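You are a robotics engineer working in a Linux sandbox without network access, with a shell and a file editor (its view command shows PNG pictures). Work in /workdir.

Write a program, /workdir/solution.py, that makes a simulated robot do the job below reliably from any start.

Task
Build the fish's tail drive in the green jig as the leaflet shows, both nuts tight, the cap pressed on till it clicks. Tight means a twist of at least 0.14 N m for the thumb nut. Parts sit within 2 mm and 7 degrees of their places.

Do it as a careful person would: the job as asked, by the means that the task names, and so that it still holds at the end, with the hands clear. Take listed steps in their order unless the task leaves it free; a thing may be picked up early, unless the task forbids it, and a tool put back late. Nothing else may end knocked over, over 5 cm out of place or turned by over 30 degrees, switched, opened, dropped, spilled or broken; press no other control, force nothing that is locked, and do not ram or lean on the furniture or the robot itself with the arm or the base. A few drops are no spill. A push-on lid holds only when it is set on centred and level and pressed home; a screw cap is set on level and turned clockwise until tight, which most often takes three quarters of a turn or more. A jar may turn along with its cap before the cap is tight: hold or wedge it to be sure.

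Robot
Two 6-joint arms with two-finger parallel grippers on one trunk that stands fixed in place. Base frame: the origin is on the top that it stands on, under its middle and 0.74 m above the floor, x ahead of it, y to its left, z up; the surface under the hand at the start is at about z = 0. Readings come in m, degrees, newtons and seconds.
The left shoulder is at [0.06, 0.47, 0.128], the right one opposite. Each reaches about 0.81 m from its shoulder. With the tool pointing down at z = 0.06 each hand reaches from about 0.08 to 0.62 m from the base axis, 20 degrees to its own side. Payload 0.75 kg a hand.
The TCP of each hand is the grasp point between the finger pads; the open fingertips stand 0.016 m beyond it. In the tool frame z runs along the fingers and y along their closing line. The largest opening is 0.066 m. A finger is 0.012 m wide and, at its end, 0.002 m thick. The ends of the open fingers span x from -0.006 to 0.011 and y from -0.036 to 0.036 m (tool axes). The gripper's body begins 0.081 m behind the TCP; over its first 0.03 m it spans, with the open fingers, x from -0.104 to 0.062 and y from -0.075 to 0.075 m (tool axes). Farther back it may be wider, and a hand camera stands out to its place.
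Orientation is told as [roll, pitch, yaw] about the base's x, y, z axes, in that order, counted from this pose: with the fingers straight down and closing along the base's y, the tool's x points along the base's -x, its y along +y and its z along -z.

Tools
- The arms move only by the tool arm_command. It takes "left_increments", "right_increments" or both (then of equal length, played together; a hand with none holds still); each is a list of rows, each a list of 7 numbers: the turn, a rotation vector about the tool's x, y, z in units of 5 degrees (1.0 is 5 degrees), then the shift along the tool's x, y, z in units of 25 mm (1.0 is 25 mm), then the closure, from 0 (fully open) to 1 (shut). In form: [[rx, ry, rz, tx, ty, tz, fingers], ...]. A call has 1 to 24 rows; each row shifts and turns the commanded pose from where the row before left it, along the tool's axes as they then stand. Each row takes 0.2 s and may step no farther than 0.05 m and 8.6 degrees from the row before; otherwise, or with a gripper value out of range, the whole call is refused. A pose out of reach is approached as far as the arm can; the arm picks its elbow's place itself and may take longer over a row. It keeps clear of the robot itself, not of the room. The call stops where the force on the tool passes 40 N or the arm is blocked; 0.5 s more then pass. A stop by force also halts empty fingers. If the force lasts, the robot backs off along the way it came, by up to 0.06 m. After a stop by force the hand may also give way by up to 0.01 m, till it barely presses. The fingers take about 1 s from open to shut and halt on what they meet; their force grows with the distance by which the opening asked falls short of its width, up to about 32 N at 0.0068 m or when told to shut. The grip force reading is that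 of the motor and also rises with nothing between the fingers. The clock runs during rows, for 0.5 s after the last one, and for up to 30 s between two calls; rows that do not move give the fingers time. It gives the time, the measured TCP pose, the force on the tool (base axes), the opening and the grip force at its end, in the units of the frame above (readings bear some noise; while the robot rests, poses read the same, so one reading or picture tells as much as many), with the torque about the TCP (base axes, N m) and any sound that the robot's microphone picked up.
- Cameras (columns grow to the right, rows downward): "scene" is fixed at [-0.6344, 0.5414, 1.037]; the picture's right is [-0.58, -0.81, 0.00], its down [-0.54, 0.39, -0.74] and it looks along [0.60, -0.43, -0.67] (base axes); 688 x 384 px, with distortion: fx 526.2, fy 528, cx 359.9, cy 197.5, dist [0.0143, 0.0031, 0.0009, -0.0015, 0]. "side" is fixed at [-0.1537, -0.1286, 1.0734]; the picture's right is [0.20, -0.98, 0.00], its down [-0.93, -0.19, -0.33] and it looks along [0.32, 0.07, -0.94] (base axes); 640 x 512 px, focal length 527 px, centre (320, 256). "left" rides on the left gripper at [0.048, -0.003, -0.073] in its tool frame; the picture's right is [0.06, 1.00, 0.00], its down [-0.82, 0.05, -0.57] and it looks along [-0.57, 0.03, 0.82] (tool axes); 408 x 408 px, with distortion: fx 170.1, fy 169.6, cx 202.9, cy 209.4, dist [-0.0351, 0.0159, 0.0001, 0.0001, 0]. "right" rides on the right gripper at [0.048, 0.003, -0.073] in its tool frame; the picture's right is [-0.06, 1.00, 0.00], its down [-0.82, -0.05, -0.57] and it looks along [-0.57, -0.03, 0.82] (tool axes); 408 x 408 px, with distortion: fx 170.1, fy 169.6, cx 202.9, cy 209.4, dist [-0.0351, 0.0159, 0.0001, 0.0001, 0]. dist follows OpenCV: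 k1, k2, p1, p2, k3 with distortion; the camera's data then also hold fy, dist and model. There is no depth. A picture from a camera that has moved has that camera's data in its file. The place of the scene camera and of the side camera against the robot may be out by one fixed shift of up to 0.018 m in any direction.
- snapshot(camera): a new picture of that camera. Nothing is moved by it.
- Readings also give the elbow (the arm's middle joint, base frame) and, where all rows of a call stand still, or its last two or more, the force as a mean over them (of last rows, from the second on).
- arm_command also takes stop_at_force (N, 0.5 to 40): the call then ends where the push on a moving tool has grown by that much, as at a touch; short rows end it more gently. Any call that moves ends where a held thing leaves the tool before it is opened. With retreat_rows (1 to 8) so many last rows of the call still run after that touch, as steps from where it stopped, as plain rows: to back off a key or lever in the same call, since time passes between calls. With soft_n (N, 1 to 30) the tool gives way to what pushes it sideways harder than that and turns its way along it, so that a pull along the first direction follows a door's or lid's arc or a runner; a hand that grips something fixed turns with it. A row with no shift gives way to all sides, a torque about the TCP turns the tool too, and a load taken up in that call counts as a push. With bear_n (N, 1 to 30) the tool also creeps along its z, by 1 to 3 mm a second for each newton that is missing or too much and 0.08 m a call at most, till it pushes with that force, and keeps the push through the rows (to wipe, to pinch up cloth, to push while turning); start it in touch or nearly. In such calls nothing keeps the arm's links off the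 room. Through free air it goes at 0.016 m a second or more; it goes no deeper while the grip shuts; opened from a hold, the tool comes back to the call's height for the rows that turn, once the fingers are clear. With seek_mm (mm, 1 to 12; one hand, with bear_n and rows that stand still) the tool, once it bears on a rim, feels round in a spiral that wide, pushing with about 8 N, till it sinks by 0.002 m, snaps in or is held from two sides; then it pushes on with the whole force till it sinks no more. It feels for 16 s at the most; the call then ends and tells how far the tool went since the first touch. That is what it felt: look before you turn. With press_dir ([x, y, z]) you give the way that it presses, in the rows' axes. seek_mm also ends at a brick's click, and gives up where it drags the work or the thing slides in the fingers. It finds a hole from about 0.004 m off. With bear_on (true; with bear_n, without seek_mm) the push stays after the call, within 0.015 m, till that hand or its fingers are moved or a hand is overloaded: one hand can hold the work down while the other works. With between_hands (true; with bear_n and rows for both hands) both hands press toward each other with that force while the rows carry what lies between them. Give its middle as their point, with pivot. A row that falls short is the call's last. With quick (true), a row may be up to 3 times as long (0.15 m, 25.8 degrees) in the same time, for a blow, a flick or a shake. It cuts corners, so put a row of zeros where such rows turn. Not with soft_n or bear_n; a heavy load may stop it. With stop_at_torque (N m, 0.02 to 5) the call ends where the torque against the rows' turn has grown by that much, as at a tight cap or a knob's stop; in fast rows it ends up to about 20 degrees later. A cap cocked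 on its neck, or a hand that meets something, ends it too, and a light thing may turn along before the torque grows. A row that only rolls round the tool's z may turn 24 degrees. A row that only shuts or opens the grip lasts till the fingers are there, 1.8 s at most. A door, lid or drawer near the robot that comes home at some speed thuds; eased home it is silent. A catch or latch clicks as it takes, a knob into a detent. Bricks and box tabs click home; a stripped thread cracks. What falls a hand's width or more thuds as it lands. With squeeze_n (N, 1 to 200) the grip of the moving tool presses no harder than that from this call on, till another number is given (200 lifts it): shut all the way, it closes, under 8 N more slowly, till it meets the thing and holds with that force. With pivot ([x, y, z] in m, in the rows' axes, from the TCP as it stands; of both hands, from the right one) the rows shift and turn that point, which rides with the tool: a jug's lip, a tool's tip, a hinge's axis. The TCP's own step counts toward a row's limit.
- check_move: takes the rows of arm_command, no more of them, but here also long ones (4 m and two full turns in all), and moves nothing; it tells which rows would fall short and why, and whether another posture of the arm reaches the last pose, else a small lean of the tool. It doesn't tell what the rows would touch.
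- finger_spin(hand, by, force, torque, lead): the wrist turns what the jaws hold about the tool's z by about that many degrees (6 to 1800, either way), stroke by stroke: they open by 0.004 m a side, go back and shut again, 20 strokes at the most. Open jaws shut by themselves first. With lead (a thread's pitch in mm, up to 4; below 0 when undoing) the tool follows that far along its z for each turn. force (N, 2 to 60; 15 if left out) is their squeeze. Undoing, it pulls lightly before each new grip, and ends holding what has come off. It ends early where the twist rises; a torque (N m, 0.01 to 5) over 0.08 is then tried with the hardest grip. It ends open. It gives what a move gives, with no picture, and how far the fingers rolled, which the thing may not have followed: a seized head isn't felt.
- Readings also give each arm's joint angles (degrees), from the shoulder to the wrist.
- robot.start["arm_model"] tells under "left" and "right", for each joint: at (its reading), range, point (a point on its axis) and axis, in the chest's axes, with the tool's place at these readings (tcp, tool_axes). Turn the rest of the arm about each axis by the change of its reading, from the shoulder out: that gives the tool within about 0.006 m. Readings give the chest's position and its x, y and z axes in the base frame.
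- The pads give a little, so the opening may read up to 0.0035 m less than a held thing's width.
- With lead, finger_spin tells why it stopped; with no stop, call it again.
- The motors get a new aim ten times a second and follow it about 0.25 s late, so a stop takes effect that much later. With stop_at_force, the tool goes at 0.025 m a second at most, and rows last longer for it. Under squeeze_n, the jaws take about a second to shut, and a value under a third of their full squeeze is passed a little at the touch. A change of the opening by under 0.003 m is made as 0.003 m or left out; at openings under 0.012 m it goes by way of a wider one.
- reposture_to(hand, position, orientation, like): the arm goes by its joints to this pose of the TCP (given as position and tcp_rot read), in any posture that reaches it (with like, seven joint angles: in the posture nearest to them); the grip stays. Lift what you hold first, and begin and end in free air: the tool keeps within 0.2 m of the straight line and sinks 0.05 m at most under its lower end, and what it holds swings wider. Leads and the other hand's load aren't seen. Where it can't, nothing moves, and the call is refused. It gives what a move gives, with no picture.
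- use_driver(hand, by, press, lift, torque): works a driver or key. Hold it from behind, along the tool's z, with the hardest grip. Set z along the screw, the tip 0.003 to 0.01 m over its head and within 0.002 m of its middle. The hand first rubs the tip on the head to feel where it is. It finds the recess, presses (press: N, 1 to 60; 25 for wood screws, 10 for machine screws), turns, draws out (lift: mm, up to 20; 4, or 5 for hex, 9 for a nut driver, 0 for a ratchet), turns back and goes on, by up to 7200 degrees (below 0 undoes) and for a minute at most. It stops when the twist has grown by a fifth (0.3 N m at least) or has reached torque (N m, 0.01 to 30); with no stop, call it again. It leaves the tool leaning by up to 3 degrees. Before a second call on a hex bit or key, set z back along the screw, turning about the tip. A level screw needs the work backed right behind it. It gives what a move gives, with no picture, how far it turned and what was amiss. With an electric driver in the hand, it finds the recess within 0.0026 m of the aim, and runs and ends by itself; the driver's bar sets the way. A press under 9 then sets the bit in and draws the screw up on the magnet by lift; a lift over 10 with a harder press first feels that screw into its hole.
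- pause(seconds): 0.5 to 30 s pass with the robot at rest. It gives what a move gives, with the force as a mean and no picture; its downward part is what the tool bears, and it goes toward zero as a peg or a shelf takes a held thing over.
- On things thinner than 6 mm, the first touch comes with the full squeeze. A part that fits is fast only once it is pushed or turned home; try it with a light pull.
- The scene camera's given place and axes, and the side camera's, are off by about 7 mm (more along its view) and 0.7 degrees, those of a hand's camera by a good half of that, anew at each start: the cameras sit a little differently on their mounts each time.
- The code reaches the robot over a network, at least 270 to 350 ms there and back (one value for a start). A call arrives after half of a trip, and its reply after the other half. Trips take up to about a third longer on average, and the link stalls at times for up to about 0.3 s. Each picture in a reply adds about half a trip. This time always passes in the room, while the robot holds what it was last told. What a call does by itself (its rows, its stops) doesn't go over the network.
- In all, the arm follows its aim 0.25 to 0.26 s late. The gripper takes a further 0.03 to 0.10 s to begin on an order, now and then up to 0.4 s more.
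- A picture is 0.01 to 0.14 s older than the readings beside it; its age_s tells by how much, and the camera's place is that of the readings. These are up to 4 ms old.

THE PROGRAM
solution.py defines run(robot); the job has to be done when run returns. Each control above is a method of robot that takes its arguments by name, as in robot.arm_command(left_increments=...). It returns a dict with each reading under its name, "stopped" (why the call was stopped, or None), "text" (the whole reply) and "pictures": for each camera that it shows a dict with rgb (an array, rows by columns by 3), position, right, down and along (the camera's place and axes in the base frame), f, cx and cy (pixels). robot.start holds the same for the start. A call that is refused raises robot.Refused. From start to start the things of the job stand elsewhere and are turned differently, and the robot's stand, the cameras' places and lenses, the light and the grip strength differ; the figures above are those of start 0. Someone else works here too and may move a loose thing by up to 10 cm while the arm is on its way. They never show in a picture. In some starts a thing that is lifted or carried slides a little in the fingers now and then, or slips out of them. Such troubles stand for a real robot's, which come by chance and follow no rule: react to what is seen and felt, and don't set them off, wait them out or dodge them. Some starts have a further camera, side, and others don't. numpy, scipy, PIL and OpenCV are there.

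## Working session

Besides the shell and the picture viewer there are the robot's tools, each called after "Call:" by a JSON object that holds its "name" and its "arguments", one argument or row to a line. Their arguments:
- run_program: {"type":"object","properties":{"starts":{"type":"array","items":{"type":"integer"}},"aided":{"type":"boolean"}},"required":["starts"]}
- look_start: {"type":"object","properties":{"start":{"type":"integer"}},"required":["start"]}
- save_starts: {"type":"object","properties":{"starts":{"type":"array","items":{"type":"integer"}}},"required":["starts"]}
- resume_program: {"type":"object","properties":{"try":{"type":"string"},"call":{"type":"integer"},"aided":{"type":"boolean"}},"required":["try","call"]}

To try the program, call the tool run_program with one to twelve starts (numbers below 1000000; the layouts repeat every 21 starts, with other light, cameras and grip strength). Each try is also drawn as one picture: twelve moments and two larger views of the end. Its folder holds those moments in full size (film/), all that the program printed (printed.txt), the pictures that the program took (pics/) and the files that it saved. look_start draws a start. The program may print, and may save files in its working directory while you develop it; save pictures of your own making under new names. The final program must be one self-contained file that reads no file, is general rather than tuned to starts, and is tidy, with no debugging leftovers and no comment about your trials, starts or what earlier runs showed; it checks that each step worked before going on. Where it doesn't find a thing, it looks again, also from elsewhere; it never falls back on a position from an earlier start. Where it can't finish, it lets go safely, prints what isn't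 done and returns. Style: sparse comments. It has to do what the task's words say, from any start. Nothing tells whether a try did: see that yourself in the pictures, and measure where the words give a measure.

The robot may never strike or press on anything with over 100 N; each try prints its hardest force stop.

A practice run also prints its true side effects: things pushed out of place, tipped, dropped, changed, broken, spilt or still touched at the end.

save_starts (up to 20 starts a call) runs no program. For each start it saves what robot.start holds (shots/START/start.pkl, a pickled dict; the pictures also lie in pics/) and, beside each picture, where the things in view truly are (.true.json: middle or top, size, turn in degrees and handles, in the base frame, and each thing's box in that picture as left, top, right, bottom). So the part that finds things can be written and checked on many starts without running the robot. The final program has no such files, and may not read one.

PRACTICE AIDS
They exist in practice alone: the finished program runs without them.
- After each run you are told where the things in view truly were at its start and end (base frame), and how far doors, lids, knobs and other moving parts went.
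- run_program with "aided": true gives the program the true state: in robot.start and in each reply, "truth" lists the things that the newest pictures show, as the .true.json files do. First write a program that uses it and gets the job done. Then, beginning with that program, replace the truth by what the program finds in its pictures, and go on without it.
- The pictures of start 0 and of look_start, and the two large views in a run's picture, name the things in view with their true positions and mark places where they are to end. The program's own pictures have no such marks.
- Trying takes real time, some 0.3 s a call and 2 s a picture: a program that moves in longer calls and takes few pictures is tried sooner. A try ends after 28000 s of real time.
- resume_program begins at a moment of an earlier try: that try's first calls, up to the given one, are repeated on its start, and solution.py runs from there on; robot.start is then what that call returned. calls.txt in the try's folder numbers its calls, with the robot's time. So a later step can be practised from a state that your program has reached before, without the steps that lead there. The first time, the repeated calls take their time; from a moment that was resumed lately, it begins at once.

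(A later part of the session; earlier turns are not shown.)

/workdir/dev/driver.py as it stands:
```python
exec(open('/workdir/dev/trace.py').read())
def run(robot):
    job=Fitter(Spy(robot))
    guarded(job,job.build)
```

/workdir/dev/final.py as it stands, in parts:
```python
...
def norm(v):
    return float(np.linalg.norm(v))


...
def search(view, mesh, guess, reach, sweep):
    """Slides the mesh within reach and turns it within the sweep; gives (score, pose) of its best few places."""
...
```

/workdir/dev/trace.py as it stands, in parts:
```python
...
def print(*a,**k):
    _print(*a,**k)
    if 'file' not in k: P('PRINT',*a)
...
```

```bash
cd /workdir; cp dev/driver.py solution.py; cat dev/ed.py; cat src/b_mesh.py | sed -n 1,60p; cat dev/t_plan.py | head -40; grep -h "MOVED" runs/05*/trace.txt | python -c "
import sys,re,numpy as np
for l in sys.stdin:
    m=re.search(r'MOVED (\w+) \[(.*?)\] \[(.*?)\]',l); a,b=(np.array(m.group(i).split(),float) for i in (2,3))
    if np.linalg.norm(a-b)>25 and abs(a[2]-b[2])<2: print(l.strip()[:110])"
```

```text
def sub(f,a,b,n=1):
    s=open('/workdir/src/'+f).read(); assert s.count(a)==n,(f,a,s.count(a)); open('/workdir/src/'+f,'w').write(s.replace(a,b))
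def between(f,a,b,new):
    s=open('/workdir/src/'+f).read(); i=s.index(a); j=s.index(b,i) if b else len(s); open('/workdir/src/'+f,'w').write(s[:i]+new+s[j:])


# ---------------------------------------------------------------- meshes (sizes in mm)

class Mesh:
    """Quads, each with shading terms whose colours are fitted to the picture."""

    def __init__(self, paint):
        self.paint = paint
        self.faces, self.terms, self.paints = [], [], []

    def quad(self, group, corners, smooth=False):
        v = np.array(corners, float)
        n = np.cross(v[2] - v[0], v[3] - v[1])
        if norm(n) < 1e-9:
            return
        n /= norm(n)
        if smooth and abs(n[2]) < 0.95:
            terms = {(group, 'side'): 1.0, (group, 'x'): n[0], (group, 'y'): n[1]}
        else:
            terms = {(group, *np.round(n * 1.4).astype(int).tolist()): 1.0}
        self.faces.append(v * MM)
        self.terms.append(terms)
        self.paints.append(self.paint)

    def band(self, group, lower, upper, smooth=False):
        for i in range(len(lower)):
            j = (i + 1) % len(lower)
            self.quad(group, [lower[i], lower[j], upper[j], upper[i]], smooth)

    def lid(self, group, loop):
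        for i in range(1, len(loop) - 1, 2):
            self.quad(group, [loop[0], loop[i], loop[i + 1], loop[min(i + 2, len(loop) - 1)]])

    def loft(self, group, loops, smooth=False):
        for lower, upper in zip(loops, loops[1:]):
            self.band(group, lower, upper, smooth)
        self.lid(group, loops[-1])
        self.lid(group, loops[0][::-1])

    def box(self, group, x0, x1, y0, y1, z0, z1):
        (x0, x1), (y0, y1) = sorted((x0, x1)), sorted((y0, y1))
        outline = [(x0, y0), (x1, y0), (x1, y1), (x0, y1)]
        self.loft(group, [lift(outline, z0), lift(outline, z1)])

    def lathe(self, group, x, y, profile, n=16):
        self.loft(group, [lift(circle(r, n, x, y), z) for r, z in profile], True)

    def ring(self, group, outer, inner, z0, z1, smooth=True, walls=True):
        if walls:
            self.band(group, lift(outer, z0), lift(outer, z1), smooth)
        self.band(group, lift(outer, z1), lift(inner, z1))
        self.band(group + ' bore', lift(inner, z1), lift(inner, z0), smooth)
        self.band(group, lift(inner, z0), lift(outer, z0))

    def pierced(self, group, length, width, height, holes):
        """A bar along x; each hole is (x, outline about that x)."""
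        rim = [(-length / 2, -width / 2), (length / 2, -width / 2), (length / 2, width / 2), (-length / 2, width / 2)]
        self.band(group, lift(rim, 0), lift(rim, height))
        cuts = [-length / 2]
exec(open('/workdir/dev/sv.py').read().replace("'Finder'","'Planner'"))
for k in map(int,sys.argv[1:]):
    job,tr=load_survey(k); out=[]; t=time.time(); job.built={}; job.spoilt=[]
    job.things=pickle.load(open('/workdir/v/things_%d.pkl'%k,'rb'))
    for n in ('chassis','bridge'): job.things[n]=tr[n]
    for a in job.arms: a.chain.span=Chain(job.rig.robot.start['arm_model'][a.hand],[0,0,.128]).span
    for n in PARTS:
        for a in job.arms: a.q=a.joints(pointing_down(a.chain.base+[.2,0,.13],0))
        if n=='nut 1':
            c=job.plan('nut 1')[0]+job.plan('nut 2')[0]; job.things['nut 1'],job.things['nut 2']=job.things['nut 2'],job.things['nut 1']
            if job.plan('nut 1')[0]+job.plan('nut 2')[0]>c: job.things['nut 1'],job.things['nut 2']=job.things['nut 2'],job.things['nut 1']
        c,a,y,l=job.plan(n); out.append('%s %.1f%s%s'%(n[:3],c,a.hand[0].upper() if a else '!!!','%+.0f'%(l/DEG) if l else ''))
        job.things[n]=job.seat(n); job.built[n]=PARTS[n].seat
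    print(k,k%21,'jig',job.things['jig'][:2,3],'|'.join(out),'%.0fs'%(time.time()-t),flush=True)
[437]    ?? MOVED stand [ 148. -242.   12.] [ 115. -262.   12.] tilt 0
[425]    ?? MOVED stand [ 228. -157.   12.] [ 255. -185.   12.] tilt 0
[453]    ?? MOVED stand [ 210. -301.   12.] [ 230. -336.   12.] tilt 0
[461]    ?? MOVED nut [ 126. -359.    8.] [ 142. -281.    8.] tilt 0
[593]    ?? MOVED stand [ 277. -372.   12.] [ 317. -362.   12.] tilt 0
[126]    ?? MOVED motor [304. -40.   8.] [370.  24.   8.] tilt 0
```

```bash
cd /workdir; ls; wc -l src/*; cat src/a_geom.py src/b_mesh.py src/c_parts.py
```

```text
dev
pics
runs
shots
solution.py
src
start0
tab.py
v
    86 src/a_geom.py
   107 src/b_mesh.py
   196 src/c_parts.py
   253 src/d_fit.py
   136 src/e_search.py
    81 src/f_chain.py
   215 src/g_arm.py
   196 src/h_sight.py
   144 src/i_space.py
   115 src/j_survey.py
   149 src/k_find.py
   115 src/l_plan.py
   263 src/m_pick.py
   233 src/n_build.py
   186 src/o_fasten.py
  2475 total
"""Builds the fish's tail drive in the green jig.

Every part is located by fitting a rendered model to pictures of the hand cameras. The same
fits calibrate the arms, and tell after each step whether the part has gone home.
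"""
import contextlib
import copy

import cv2
import numpy as np
from scipy import sparse
from scipy.linalg import block_diag
from scipy.spatial import KDTree
from scipy.spatial.transform import Rotation

MM = 0.001
DEG = np.pi / 180
DOWN = np.diag([-1.0, 1.0, -1.0])
UP = np.array([0.0, 0.0, 1.0])


# ---------------------------------------------------------------- geometry

def turn(v):
    return cv2.Rodrigues(np.asarray(v, float))[0]


def turn_vector(R):
    return Rotation.from_matrix(R).as_rotvec()


def spin(angle):
    return turn([0, 0, angle])


def pose(R=None, p=(0, 0, 0)):
    T = np.eye(4)
    if R is not None:
        T[:3, :3] = R
    T[:3, 3] = p
    return T


def shift(x=0.0, y=0.0, z=0.0):
    return pose(None, (x, y, z))


def flat(x, y, z, yaw):
    return pose(spin(yaw), (x, y, z))


def inv(T):
    return pose(T[:3, :3].T, -T[:3, :3].T @ T[:3, 3])


def twist(v):
    return pose(turn(v[3:6]), v[:3])


def untwist(T):
    return np.r_[T[:3, 3], turn_vector(T[:3, :3])]


def apply(T, points):
    return np.asarray(points, float) @ T[:3, :3].T + T[:3, 3]


def yaw_of(T):
    return np.arctan2(T[1, 0] - T[0, 1], T[0, 0] + T[1, 1])


def tilt_of(T):
    return np.arccos(np.clip(T[2, 2], -1, 1))


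def wrap(angle, period=2 * np.pi):
    return (angle + period / 2) % period - period / 2


def norm(v):
    return float(np.linalg.norm(v))


def jacobian(function, x, step=1e-6):
    base = function(x)
    return base, np.stack([(function(x + step * e) - base) / step for e in np.eye(len(x))], -1)


# ---------------------------------------------------------------- meshes (sizes in mm)

class Mesh:
    """Quads, each with shading terms whose colours are fitted to the picture."""

    def __init__(self, paint):
        self.paint = paint
        self.faces, self.terms, self.paints = [], [], []

    def quad(self, group, corners, smooth=False):
        v = np.array(corners, float)
        n = np.cross(v[2] - v[0], v[3] - v[1])
        if norm(n) < 1e-9:
            return
        n /= norm(n)
        if smooth and abs(n[2]) < 0.95:
            terms = {(group, 'side'): 1.0, (group, 'x'): n[0], (group, 'y'): n[1]}
        else:
            terms = {(group, *np.round(n * 1.4).astype(int).tolist()): 1.0}
        self.faces.append(v * MM)
        self.terms.append(terms)
        self.paints.append(self.paint)

    def band(self, group, lower, upper, smooth=False):
        for i in range(len(lower)):
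            j = (i + 1) % len(lower)
            self.quad(group, [lower[i], lower[j], upper[j], upper[i]], smooth)

    def lid(self, group, loop):
        for i in range(1, len(loop) - 1, 2):
            self.quad(group, [loop[0], loop[i], loop[i + 1], loop[min(i + 2, len(loop) - 1)]])

    def loft(self, group, loops, smooth=False):
        for lower, upper in zip(loops, loops[1:]):
            self.band(group, lower, upper, smooth)
        self.lid(group, loops[-1])
        self.lid(group, loops[0][::-1])

    def box(self, group, x0, x1, y0, y1, z0, z1):
        (x0, x1), (y0, y1) = sorted((x0, x1)), sorted((y0, y1))
        outline = [(x0, y0), (x1, y0), (x1, y1), (x0, y1)]
        self.loft(group, [lift(outline, z0), lift(outline, z1)])

    def lathe(self, group, x, y, profile, n=16):
        self.loft(group, [lift(circle(r, n, x, y), z) for r, z in profile], True)

    def ring(self, group, outer, inner, z0, z1, smooth=True, walls=True):
        if walls:
            self.band(group, lift(outer, z0), lift(outer, z1), smooth)
        self.band(group, lift(outer, z1), lift(inner, z1))
        self.band(group + ' bore', lift(inner, z1), lift(inner, z0), smooth)
        self.band(group, lift(inner, z0), lift(outer, z0))

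    def pierced(self, group, length, width, height, holes):
        """A bar along x; each hole is (x, outline about that x)."""
        rim = [(-length / 2, -width / 2), (length / 2, -width / 2), (length / 2, width / 2), (-length / 2, width / 2)]
        self.band(group, lift(rim, 0), lift(rim, height))
        cuts = [-length / 2]
        for x, outline in holes:
            half = np.abs(outline).max() + 0.5
            cell = outline / np.abs(outline).max(1)[:, None] * [half, width / 2]
            self.ring(group, cell + [x, 0], outline + [x, 0], 0, height, len(outline) > 4, False)
            cuts += [x - half, x + half]
        cuts.append(length / 2)
        for x0, x1 in zip(cuts[::2], cuts[1::2]):
            self.quad(group, lift([(x0, -width / 2), (x1, -width / 2), (x1, width / 2), (x0, width / 2)], height))

    def finish(self):
        self.faces, self.paints = np.array(self.faces), np.array(self.paints)
        self.keys = list(dict.fromkeys(k for terms in self.terms for k in terms))
        self.shading = np.array([[terms.get(k, 0.0) for k in self.keys] for terms in self.terms], np.float32)
        _, first, group = np.unique(self.shading, axis=0, return_index=True, return_inverse=True)
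        self.alike = first[group.ravel()]
        corners = self.faces.reshape(-1, 3)
        self.low, self.high = corners.min(0), corners.max(0)
        self.points = np.unique(corners.round(4), axis=0)
        pitch = np.clip(norm(self.high - self.low) / 25, 3 * MM, 15 * MM)
        cloud = [self.points]
        for a, b, c, d in self.faces:
            u, v = (np.linspace(0, 1, int(max(norm(p - q), norm(r - s)) / pitch) + 2)[:, None]
                    for p, q, r, s in ((a, b, d, c), (a, d, b, c)))
            cloud.append(((a + u * (b - a)) * (1 - v[:, None]) + (d + u * (c - d)) * v[:, None]).reshape(-1, 3))
        cloud = np.concatenate(cloud)
        self.cloud = cloud[np.unique(np.round(cloud / pitch), axis=0, return_index=True)[1]]
        return self


def lift(outline, z):
    return np.c_[np.asarray(outline, float), np.full(len(outline), float(z))]


def circle(r, n, x=0.0, y=0.0):
    a = np.arange(n) * 2 * np.pi / n
    r = r / np.cos(np.pi / n) ** (2 / 3)
    return np.c_[x + r * np.cos(a), y + r * np.sin(a)]


def toothed(root, tip, teeth, first=0, count=None):
    steps = np.arange(first, first + (count or teeth))[:, None] + [-0.32, -0.15, 0.15, 0.32]
    a = steps.ravel() * 2 * np.pi / teeth
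    return np.tile([root, tip, tip, root], len(steps))[:, None] * np.c_[np.cos(a), np.sin(a)]


def shrunk(outline, r):
    return r * outline / np.linalg.norm(outline, axis=1)[:, None]


def finger_mesh(side):
    # height, front edge, back edge, inner face, outer face
    levels = [(-84.1, 15.4, -24.6, 10.1, 25.0), (-59.4, 19.4, -18.7, 7.55, 25.0), (-57.2, 24.4, -23.7, 7.3, 25.0),
              (-54.1, 26.7, -25.9, 7.0, 25.6), (-50.6, 27.5, -25.9, 6.63, 25.5), (-47.0, 27.3, -24.7, 6.27, 24.9),
              (-43.5, 23.4, -23.3, 5.9, 24.3), (-38.9, 19.1, -21.5, 5.44, 25.95), (15.8, 8.42, -1.57, -0.18, 1.59)]
    loops = [lift([(front, side * inner), (front, side * outer), (back, side * outer), (back, side * inner)][::side], z)
             for z, front, back, inner, outer in levels]
    m = Mesh('black')
    for i, (lower, upper) in enumerate(zip(loops, loops[1:])):
        for k in range(4):
            m.quad('inner' if k == 3 else f'rim {i}', [lower[k], lower[(k + 1) % 4], upper[(k + 1) % 4], upper[k]])
    m.lid('tip', loops[-1])
    return m.finish()


def jig_mesh():
    m = Mesh('green')
    m.box('plate', -91.6, 91.6, -37.85, 37.85, 0.5, 10)
    for s in (-1, 1):
        m.box(f'wall {s}', s * 80.9, s * 86.65, -32.65, 32.65, 10, 15.4)
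        for k in (-1, 1):
            m.box(f'wall {s}', s * 50.3, s * 80.9, k * 26.9, k * 32.65, 10, 15.4)
        m.box(f'tab {s}', s * 91.6, s * 113.7, -12.1, 12.1, 0.5, 4.6)
    m.paint = 'none'
    for s in (-1, 1):
        m.lathe(f'screw {s}', s * 103.9, 0, [(4.6, 4.6), (4.6, 7.3)])
    return m.finish()


def pin(r, z0, z1):
    return [(r, z0), (r, z1 - 0.7), (r - 0.6, z1)]


def chassis_mesh():
    m = Mesh('grey')
    m.box('plate', -80, 80, -26.05, 26.05, 0, 4)
    for k in (-1, 1):
        m.box(f'rail {k}', -29.5, 29.5, k * 26.05, k * 23.1, 4, 12.3)
        m.lathe(f'post {k}', k * 71.1, 0, [(5.5, 4), (5.5, 28.9)])
        m.lathe('stop', 47.4, k * 8.4, [(1.8, 4), (1.8, 24)], 12)
        m.box('side', -61.1, -55.2, k * 10.8, k * 13.2, 4, 10.5)
        m.box('side', -36.4, -30.5, k * 10.8, k * 13.2, 4, 10.5)
        m.box('front', -30.5, -28.1, k * 4.8, k * 13.2, 4, 11)
    m.box('back', -63.5, -61.1, -13.2, 13.2, 4, 12)
    for x, foot, top in ((-12.5, 4, 15.6), (7.5, 11, 23.6), (34.5, 18.3, 28.6)):
        if foot > 4:
            m.lathe(f'boss {x}', x, 0, [(4.2, 4), (4.2, foot)])
        m.lathe(f'pin {x}', x, 0, pin(2, foot, top), 12)
    m.paint = 'steel'
    for k in (-1, 1):
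        m.lathe(f'stud {k}', k * 71.1, 0, pin(2.8, 28.9, 46.9))
    return m.finish()


def motor_mesh():
    def along(outline, *ends):
        return [np.c_[np.full(len(outline), x), outline[:, 0], outline[:, 1] + 7.5] for x in ends]

    def can(r, half):
        a = np.arcsin(half / r) * np.linspace(-1, 1, 4)
        side = r * np.c_[np.cos(a), np.sin(a)]
        return np.r_[side, -side]

    m = Mesh('red')
    m.loft('end', along(can(9.75, 7.3), -19.25, -15.3))
    m.paint = 'steel'
    m.loft('can', along(can(9.95, 7.5), -15.3, 9.5))
    m.loft('shaft', along(circle(1, 6), 9.5, 13.5))
    m.paint = 'brass'
    m.loft('pinion', along(circle(3.08, 10), 13.5, 19))
    return m.finish()


def gear_mesh(paint, teeth, pitch, top):
    m = Mesh(paint)
    outline = toothed(pitch - 1.05, pitch + 1, teeth)
    roots = np.stack([outline[0::4], outline[3::4]], 1).reshape(-1, 2)
    m.band('teeth', lift(outline, 0), lift(outline, 4.1))
    for k in range(0, len(outline), 4):
        m.quad('wheel', lift(outline[k:k + 4], 4.1))
    m.band('wheel', lift(roots, 4.1), lift(shrunk(roots, 4), 4.1))
    m.lid('wheel', lift(circle(pitch - 1, 16), 0)[::-1])
    m.ring('pinion', circle(5.25, 16), circle(2.15, 16), 4.1, top)
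    return m.finish()


def sector_mesh():
    m = Mesh('red')
    outline, apex = -toothed(21.05, 22.9, 360 / 8.15, -4, 9), (5.7, 0)
    loop = np.r_[outline, [apex]]
    m.band('teeth', lift(loop, 0), lift(loop, 3.8))
    for k in range(0, len(outline), 4):
        m.quad('sector', lift(outline[k:k + 4], 3.8))
        m.quad('sector', lift([apex, outline[k], outline[k + 3], outline[min(k + 4, len(outline) - 1)]], 3.8))
    m.lathe('hub', 0, 0, [(6.33, 0), (6.33, 17.8)])
    m.box('tail', 0, 16.8, -2.9, 2.9, 0, 3.75)
    m.box('square', -3.97, 3.97, -3.97, 3.97, 17.8, 24.5)
    m.lathe('peg', 0, 0, pin(2.35, 24.5, 33.7), 12)
    return m.finish()


def bridge_mesh():
    m = Mesh('grey')
    m.pierced('bar', 159.8, 23.95, 5.8, [(-71.1, circle(3.3, 16)), (34.5, circle(7.05, 16)), (71.1, circle(3.3, 16))])
    return m.finish()


def rest_mesh():
    m = Mesh('wood')
    for k in (-1, 1):
        m.box(f'foot {k}', k * 57.3, k * 47.7, -24.8, 24.8, 0, 12)
    m.box('spine', -47.7, 47.7, -8, 8, 0, 11)
    return m.finish()


def nut_mesh():
    m = Mesh('brass')
    m.lathe('collar', 0, 0, [(8.4, 0), (8.4, 4.3)])
    m.band('knurl', lift(circle(10.55, 24), 4.3), lift(circle(10.55, 24), 15.8), True)
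    m.band('top', lift(circle(10.55, 24), 15.8), lift(circle(4.1, 24), 15.8))
    m.paint = 'none'
    m.band('sink', lift(circle(4.1, 24), 15.8), lift(circle(3.25, 24), 14.9), True)
    m.band('bore', lift(circle(3.25, 24), 14.9), lift(circle(3.25, 24), 0), True)
    return m.finish()


def arm_mesh():
    m = Mesh('white')
    m.pierced('bar', 90, 16.3, 8.5, [(0, 4.05 * np.array([(1, 1), (-1, 1), (-1, -1), (1, -1.0)]))])
    for k in (-1, 1):
        m.lathe(f'peg {k}', k * 37, 0, pin(2.15, 8.5, 22.5), 12)
    return m.finish()


def cap_mesh():
    m = Mesh('blue')
    m.lathe('cap', 0, 0, [(7, 0), (7, 11.3), (5.5, 12.6)], 24)
    return m.finish()


def stand_mesh():
    m = Mesh('wood')
    m.box('block', -54.8, 54.8, -29.8, 29.8, 0, 12)
    m.paint = 'none'
    for k in (-1, 1):
        m.lathe('pin', k * 37, 0, [(1.8, 12), (1.8, 24)], 8)
    return m.finish()


def fin_mesh():
    def upright(outline, y):
        return np.array([(x, y, z) for x, z in outline])

    m = Mesh('orange')
    section = [(-5.9, 20), (5.9, 20), (5.9, 29.7), (4.5, 31.1), (-4.5, 31.1), (-5.9, 29.7)]
    m.loft('bar', [np.array([(x, y, z) for y, z in section]) for x in (-43.2, 43.2)])
    foot, tip, knee = (43, 31.1), (99.4, 162.6), (47.4, 142.6)
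    half = [(0, 31.1), foot, tip, knee, (0, 133.5)]
    for k in (-1, 1):
        m.lathe(f'socket {k}', k * 37, 0, [(5.5, 0), (5.5, 20)])
        m.loft(f'rib {k}', [lift(circle(1.45, 4, k * x, 0), z) for x, z in (foot, tip)])
        outline = np.array(half) * [k, 1]
        for side in (-1, 1):
            for piece in ([0, 1, 3, 4], [1, 2, 3, 3]):
                m.quad('sail', upright(outline[piece], -0.15 * side)[::side * k])
        for edge in (outline[2:4], outline[3:5]):
            m.quad('rim', np.r_[upright(edge, 0.15), upright(edge[::-1], -0.15)][::k])
    return m.finish()


def leaflet_mesh():
    m = Mesh('white')
    m.loft('card', [np.array([(x, -96, 0), (x, 96, 0), (x, 1, 265), (x, -1, 265)]) for x in (-210, 210)])
    return m.finish()


def foot_mesh():
    m = Mesh('none')
    m.loft('plate', [lift(circle(0.95 * 113, 8) @ spin(np.pi / 8)[:2, :2], z) for z in (0, 12)])
    m.lathe('column', 0, 0, [(68, 12), (68, 150)], 14)
    return m.finish()


def post_mesh():
    m = Mesh('none')
    m.lathe('post', 0, 0, [(45, 0), (45, 30), (24, 45), (24, 560)], 14)
    return m.finish()


FINGERS = [finger_mesh(1), finger_mesh(-1)]
MESH = dict(jig=jig_mesh(), chassis=chassis_mesh(), motor=motor_mesh(), crown=gear_mesh('white', 28, 13.05, 15.9),
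            middle=gear_mesh('blue', 32, 15, 15.1), sector=sector_mesh(), bridge=bridge_mesh(), rest=rest_mesh(),
            nut=nut_mesh(), arm=arm_mesh(), cap=cap_mesh(), stand=stand_mesh(), fin=fin_mesh(), leaflet=leaflet_mesh(),
            foot=foot_mesh(), post=post_mesh())
```

```bash
cd /workdir; cat src/f_chain.py src/g_arm.py
```

```text
# ---------------------------------------------------------------- kinematics

JOINTS = [0, 1, 3, 4, 5, 6]


def pointing_down(position, yaw):
    return pose(spin(yaw) @ DOWN, position)


def heading(T):
    return yaw_of(T[:3, :3] @ DOWN)


class Chain:
    def __init__(self, model, chest):
        self.rest = np.array(model['at'])[JOINTS] * DEG
        self.limits = np.array(model['range'])[JOINTS].T * DEG
        self.points = np.array(model['point'])[JOINTS] + [0, 0, chest[2]]
        self.axes = np.array(model['axis'])[JOINTS]
        self.axes /= np.linalg.norm(self.axes, axis=1)[:, None]
        u, _, vt = np.linalg.svd(np.array(model['tool_axes']).T)
        self.end = pose(u @ vt, np.add(model['tcp'], [0, 0, chest[2]]))
        self.base, self.clockwise = self.points[1], np.sign(self.axes[5] @ self.end[:3, 2])
        self.span = norm(self.points[2] - self.base) + norm(self.points[4] - self.points[2])

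    def links(self, q):
        """The tool's pose, and the direction and a point of each joint's axis."""
        R, t, axes, points = np.eye(3), np.zeros(3), [], []
        for axis, point, angle in zip(self.axes, self.points, q - self.rest):
            axes.append(R @ axis)
            points.append(R @ point + t)
            R = R @ turn(axis * angle)
            t = points[-1] - R @ point
        return pose(R, t) @ self.end, np.array(axes), np.array(points)

    def tool(self, q):
        return self.links(q)[0]

    def torques(self, q):
        """Gravity's torque on each joint."""
        T, axes, points = self.links(q)
        masses = [(1, 0.8, 0.3 * points[1] + 0.7 * points[2]), (2, 0.35, 0.5 * (points[2] + points[3])),
                  (3, 0.4, 0.5 * (points[3] + points[4])), (4, 0.8, 0.6 * points[4] + 0.4 * T[:3, 3])]
        levers = np.array([sum((m * (c - points[j]) for link, m, c in masses if link >= j), np.zeros(3))
                           for j in range(6)])
        return 9.81 * (axes[:, 1] * levers[:, 0] - axes[:, 0] * levers[:, 1])

    def refine(self, goal, q):
        q = np.array(q, float)
        for _ in range(30):
            T, axes, points = self.links(q)
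            error = np.r_[goal[:3, 3] - T[:3, 3], cv2.Rodrigues(goal[:3, :3] @ T[:3, :3].T)[0].ravel()]
            if norm(error) < 2e-5:
                return q
            J = np.vstack([np.cross(axes, T[:3, 3] - points).T, axes.T])
            step = np.linalg.solve(J.T @ J + 1e-7 * np.eye(6), J.T @ error)
            q += step * min(1, 0.5 / np.abs(step).max())
        return None

    def wrist(self, T):
        """Where the wrist is, from the shoulder, for a pose of the tool."""
        return T[:3, 3] - norm(self.end[:3, 3] - self.points[4]) * T[:3, 2] - self.base

    def solve(self, goal, margin=3 * DEG):
        """Joint angles for a pose with the elbow up and the wrist bent down, or None."""
        wrist = self.wrist(goal)
        if norm(wrist) > self.span - 0.008:
            return None
        q = np.array([np.arctan2(wrist[1], wrist[0]) * self.axes[0, 2], 0.2, 1.4, 0, 1.54, 0])
        x_axis = self.tool(q)[:3, :3].T @ goal[:3, 0]
        q[5] = np.arctan2(x_axis[1], x_axis[0]) * self.clockwise
        q = self.refine(goal, q)
        if q is None:
            return None
        q[5] = wrap(q[5])
        return q if self.allows(q, margin) and q[4] > 15 * DEG else None

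    def allows(self, q, margin=2 * DEG):
        return bool(np.all(q > self.limits[0] + margin) and np.all(q < self.limits[1] - margin))


# ---------------------------------------------------------------- arms

OPEN = 66 * MM
TIP = 15.8 * MM
# Spread of an arm's errors: joint offsets, joint sag for each N m, and the tool's pose on the wrist.
ARM_ERRORS = np.r_[np.array([1.5, 1.5, 1.5, 3, 3, 3, 0.001, 0.1, 0.2, 0.7, 0.7, 0.001]) * DEG,
                   np.array([0.5, 0.4, 1.0]) * MM, np.full(3, 0.2 * DEG)]


class Trouble(Exception):
    """A step did not work out."""


class Arm:
    """Tracks the pose an arm was told to hold, and the pose at which its tool truly is."""

    def __init__(self, rig, hand):
        self.rig, self.hand = rig, hand
        start = rig.robot.start
        self.chain = Chain(start['arm_model'][hand], start['chest position'])
        self.errors = np.zeros(18)
        self.take(start)
        self.mount, self.blur, self.table = inv(self.read) @ View(start['pictures'][hand]).given, 0.8, None
        self.closure, self.load, self.tours = 1 - min(self.gap / OPEN, 1), None, 0
        self.lose_aim()

    def take(self, reply):
        angles = Rotation.from_euler('xyz', reply[self.hand + '_tcp_rot'], degrees=True)
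        self.read = pose(angles.as_matrix() @ DOWN, reply[self.hand + '_position'])
        q = np.array(reply[self.hand + '_joint angles'])[JOINTS] * DEG
        exact = self.chain.refine(self.read, q)
        self.q = exact if exact is not None and np.abs(exact - q).max() < DEG else q
        self.gap = reply[self.hand + '_finger_gap']
        self.force = np.array(reply[self.hand + '_ft_force'])
        self.twist = reply[self.hand + '_moment'][2]

    def true(self, q, errors=None):
        errors = self.errors if errors is None else errors
        return self.chain.tool(q + errors[:6] + errors[6:12] * self.chain.torques(q)) @ twist(errors[12:])

    @property
    def tool(self):
        return self.true(self.q)

    def joints(self, goal, near=None):
        """The readings at which the tool truly has that pose, or None."""
        goal = goal @ inv(twist(self.errors[12:]))
        q = self.chain.solve(goal) if near is None else self.chain.refine(goal, near + self.errors[:6])
        if q is None:
            return None
        q = q - self.errors[:6] - self.errors[6:12] * self.chain.torques(q)
        return q if self.chain.allows(q) else None

    def lag(self, q, direction):
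        """How far each joint's aim leads its reading when it moves that way, or is best left at rest (0)."""
        load = self.chain.torques(q)[1]
        middle = np.array([0, -0.12 - 0.125 * load, -0.45, 0, 0, 0]) * DEG
        width = np.array([0.14, 0.15 + 0.08 * abs(load), 0.42, 0.18, 0.22, 0.25]) * DEG
        return middle + direction * width

    def lose_aim(self):
        measured = 'now the measured one' in (self.rig.reply.get('stopped') or '')
        self.aim_q = self.q + self.lag(self.q, 0) * (not measured)
        self.aim, self.synced = self.chain.tool(self.aim_q), False

    def sync(self):
        """Makes the aim known again; for free air only."""
        if not self.synced:
            self.aim_q = self.q + self.lag(self.q, 0)
            self.aim = self.chain.tool(self.aim_q)
            angles = Rotation.from_matrix(self.aim[:3, :3] @ DOWN).as_euler('xyz', degrees=True)
            self.rig.call('reposture_to', hand=self.hand, position=self.aim[:3, 3].tolist(),
                          orientation=angles.tolist(), like=np.insert(self.q / DEG, 2, 0).tolist())
            self.synced = True

    def rows(self, aims):
        rows, last = [], self.aim
        for q in aims:
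            T = self.chain.tool(q)
            step = untwist(inv(last) @ T)
            rows.append([*(step[3:] / (5 * DEG)).tolist(), *(step[:3] / 0.025).tolist(), float(self.closure)])
            last = T
        return rows

    def send(self, aims, **options):
        """One row for each set of joint aims."""
        for first in range(0, len(aims), 24):
            batch = aims[first:first + 24]
            reply = self.rig.call('arm_command', **{self.hand + '_increments': self.rows(batch)}, **options)
            fault = reply['stopped'] or next((key for key in reply if 'out of reach' in key), None)
            if fault:
                self.lose_aim()
                raise Trouble(f'the {self.hand} arm stopped: {fault}')
            self.aim_q, self.aim = batch[-1], self.chain.tool(batch[-1])

    def paced(self, aims, speed):
        """Rows along joint aims that start and end gently."""
        aims = np.array([self.aim_q, *aims])
        aims = np.concatenate([np.linspace(a, b, int(np.abs(b - a).max() / (4 * DEG)) + 2)[:-1]
                               for a, b in zip(aims, aims[1:])] + [aims[-1:]])
        tools = [self.chain.tool(q) for q in aims]
        steps = [untwist(inv(a) @ b) for a, b in zip(tools, tools[1:])]
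        times = np.cumsum([0] + [max(norm(s[:3]) / (0.2 * speed), norm(s[3:]) / (7.5 * DEG), 1e-9) for s in steps])
        count = int(np.ceil(times[-1])) + (2 if times[-1] > 1 else 0)
        paces = np.minimum(np.minimum(np.arange(count) + 1, count - np.arange(count)) * 0.36, 1)
        at = np.cumsum(paces) / paces.sum() * times[-1]
        return list(np.stack([np.interp(at, times, column) for column in aims.T], 1))

    def follow(self, path, speed=0.15, free=True):
        """Moves through joint readings, leading each joint by its play, and comes to rest."""
        aims, last = [], self.q
        for q in path:
            aims.append(q + self.lag(q, np.clip((q - last) / (0.1 * DEG), -1, 1)))
            last = q
        first = self.q + self.lag(self.q, np.clip((path[0] - self.q) / (0.3 * DEG), -1, 1))
        self.send([first] + self.paced([first] + aims, speed) + [aims[-1], last + self.lag(last, 0)])
        # The aim wanders a little with every call; in free air the readings tell where to.
        drift = self.read[:3, 3] - self.chain.tool(last)[:3, 3]
        if free and norm(drift) < 4 * MM:
            q = self.chain.refine(shift(*drift / 2) @ self.aim, self.aim_q)
            if q is not None:
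                self.aim_q, self.aim = q, self.chain.tool(q)

    def through(self, goals, speed=0.06, free=True):
        """Moves in straight lines through the poses."""
        here, q, path = self.tool, self.q, []
        for goal in goals:
            step = np.r_[goal[:3, 3] - here[:3, 3], turn_vector(goal[:3, :3] @ here[:3, :3].T)]
            count = int(max(norm(step[:3]) / 0.015, norm(step[3:]) / (5 * DEG))) + 1
            for part in np.arange(1, count + 1) / count:
                q = self.joints(pose(turn(step[3:] * part) @ here[:3, :3], here[:3, 3] + step[:3] * part), q)
                if q is None:
                    raise Trouble(f'out of the {self.hand} arm\'s reach')
                path.append(q)
            here = goal
        self.follow(path, speed, free)

    def straight(self, goal, speed=0.06, free=True):
        self.through([goal], speed, free)

    def dither(self, goals):
        """Goes to each of some nearby poses in turn."""
        aims, last = [], self.q
        for goal in goals:
            q = self.joints(goal, last)
            if q is None:
                raise Trouble(f'out of the {self.hand} arm\'s reach')
            aims += [q + self.lag(q, np.clip((q - last) / (0.1 * DEG), -1, 1))] * 2
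            last = q
        self.send(aims + [last + self.lag(last, 0)])

    @property
    def rolled(self):
        return self.chain.clockwise * self.aim_q[5]

    def roll(self, angle, step, **options):
        """Turns the wrist alone, clockwise; tells whether it got there."""
        count = int(np.ceil(abs(angle) / step))
        rows = [[0, 0, float(angle / count / (5 * DEG)), 0, 0, 0, self.closure]] * count
        if self.rig.call('arm_command', **{self.hand + '_increments': rows}, **options)['stopped']:
            self.lose_aim()
            return False
        self.aim_q = self.aim_q + [0, 0, 0, 0, 0, self.chain.clockwise * angle]
        self.aim = self.chain.tool(self.aim_q)
        return True

    def feel(self, **options):
        """Leaves it to the robot to press straight down."""
        way = (-self.read[2, :3]).tolist()
        self.rig.call('arm_command', **{self.hand + '_increments': [[0] * 6 + [self.closure]] * 3}, press_dir=way, **options)
        self.lose_aim()

    def reaches(self, goal):
        """Whether the robot will let the tool go straight there."""
        q = self.joints(goal, self.q)
        return q is not None and 'short' not in self.rig.ask('check_move', **{self.hand + '_increments': self.rows([q])})['text']

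    def miss(self, goal, point=(0, 0, TIP)):
        """The shift of a point of the tool, and the turn, that are still to go."""
        here = self.tool
        return np.r_[apply(goal, point) - apply(here, point), turn_vector(goal[:3, :3] @ here[:3, :3].T)]

    def set_gap(self, gap, **options):
        self.closure = float(np.clip(1 - gap / OPEN, 0, 1))
        self.send([self.aim_q] * 2, **options)


class Rig:
    """The robot's two arms."""

    def __init__(self, robot):
        self.robot, self.reply, self.heard = robot, robot.start, ''
        self.arms = [Arm(self, hand) for hand in ('left', 'right')]

    def ask(self, control, **arguments):
        try:
            return getattr(self.robot, control)(**arguments)
        except self.robot.Refused as refusal:
            raise Trouble(f'{control} was refused: {refusal}') from None

    def call(self, control, **arguments):
        self.reply = self.ask(control, **arguments)
        for arm in self.arms:
            arm.take(self.reply)
        self.heard += str(self.reply.get('heard') or '')
        return self.reply

    @property
    def clicked(self):
        return 'snap' in self.heard or 'click' in self.heard

    def other(self, arm):
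        return self.arms[arm is self.arms[0]]
```

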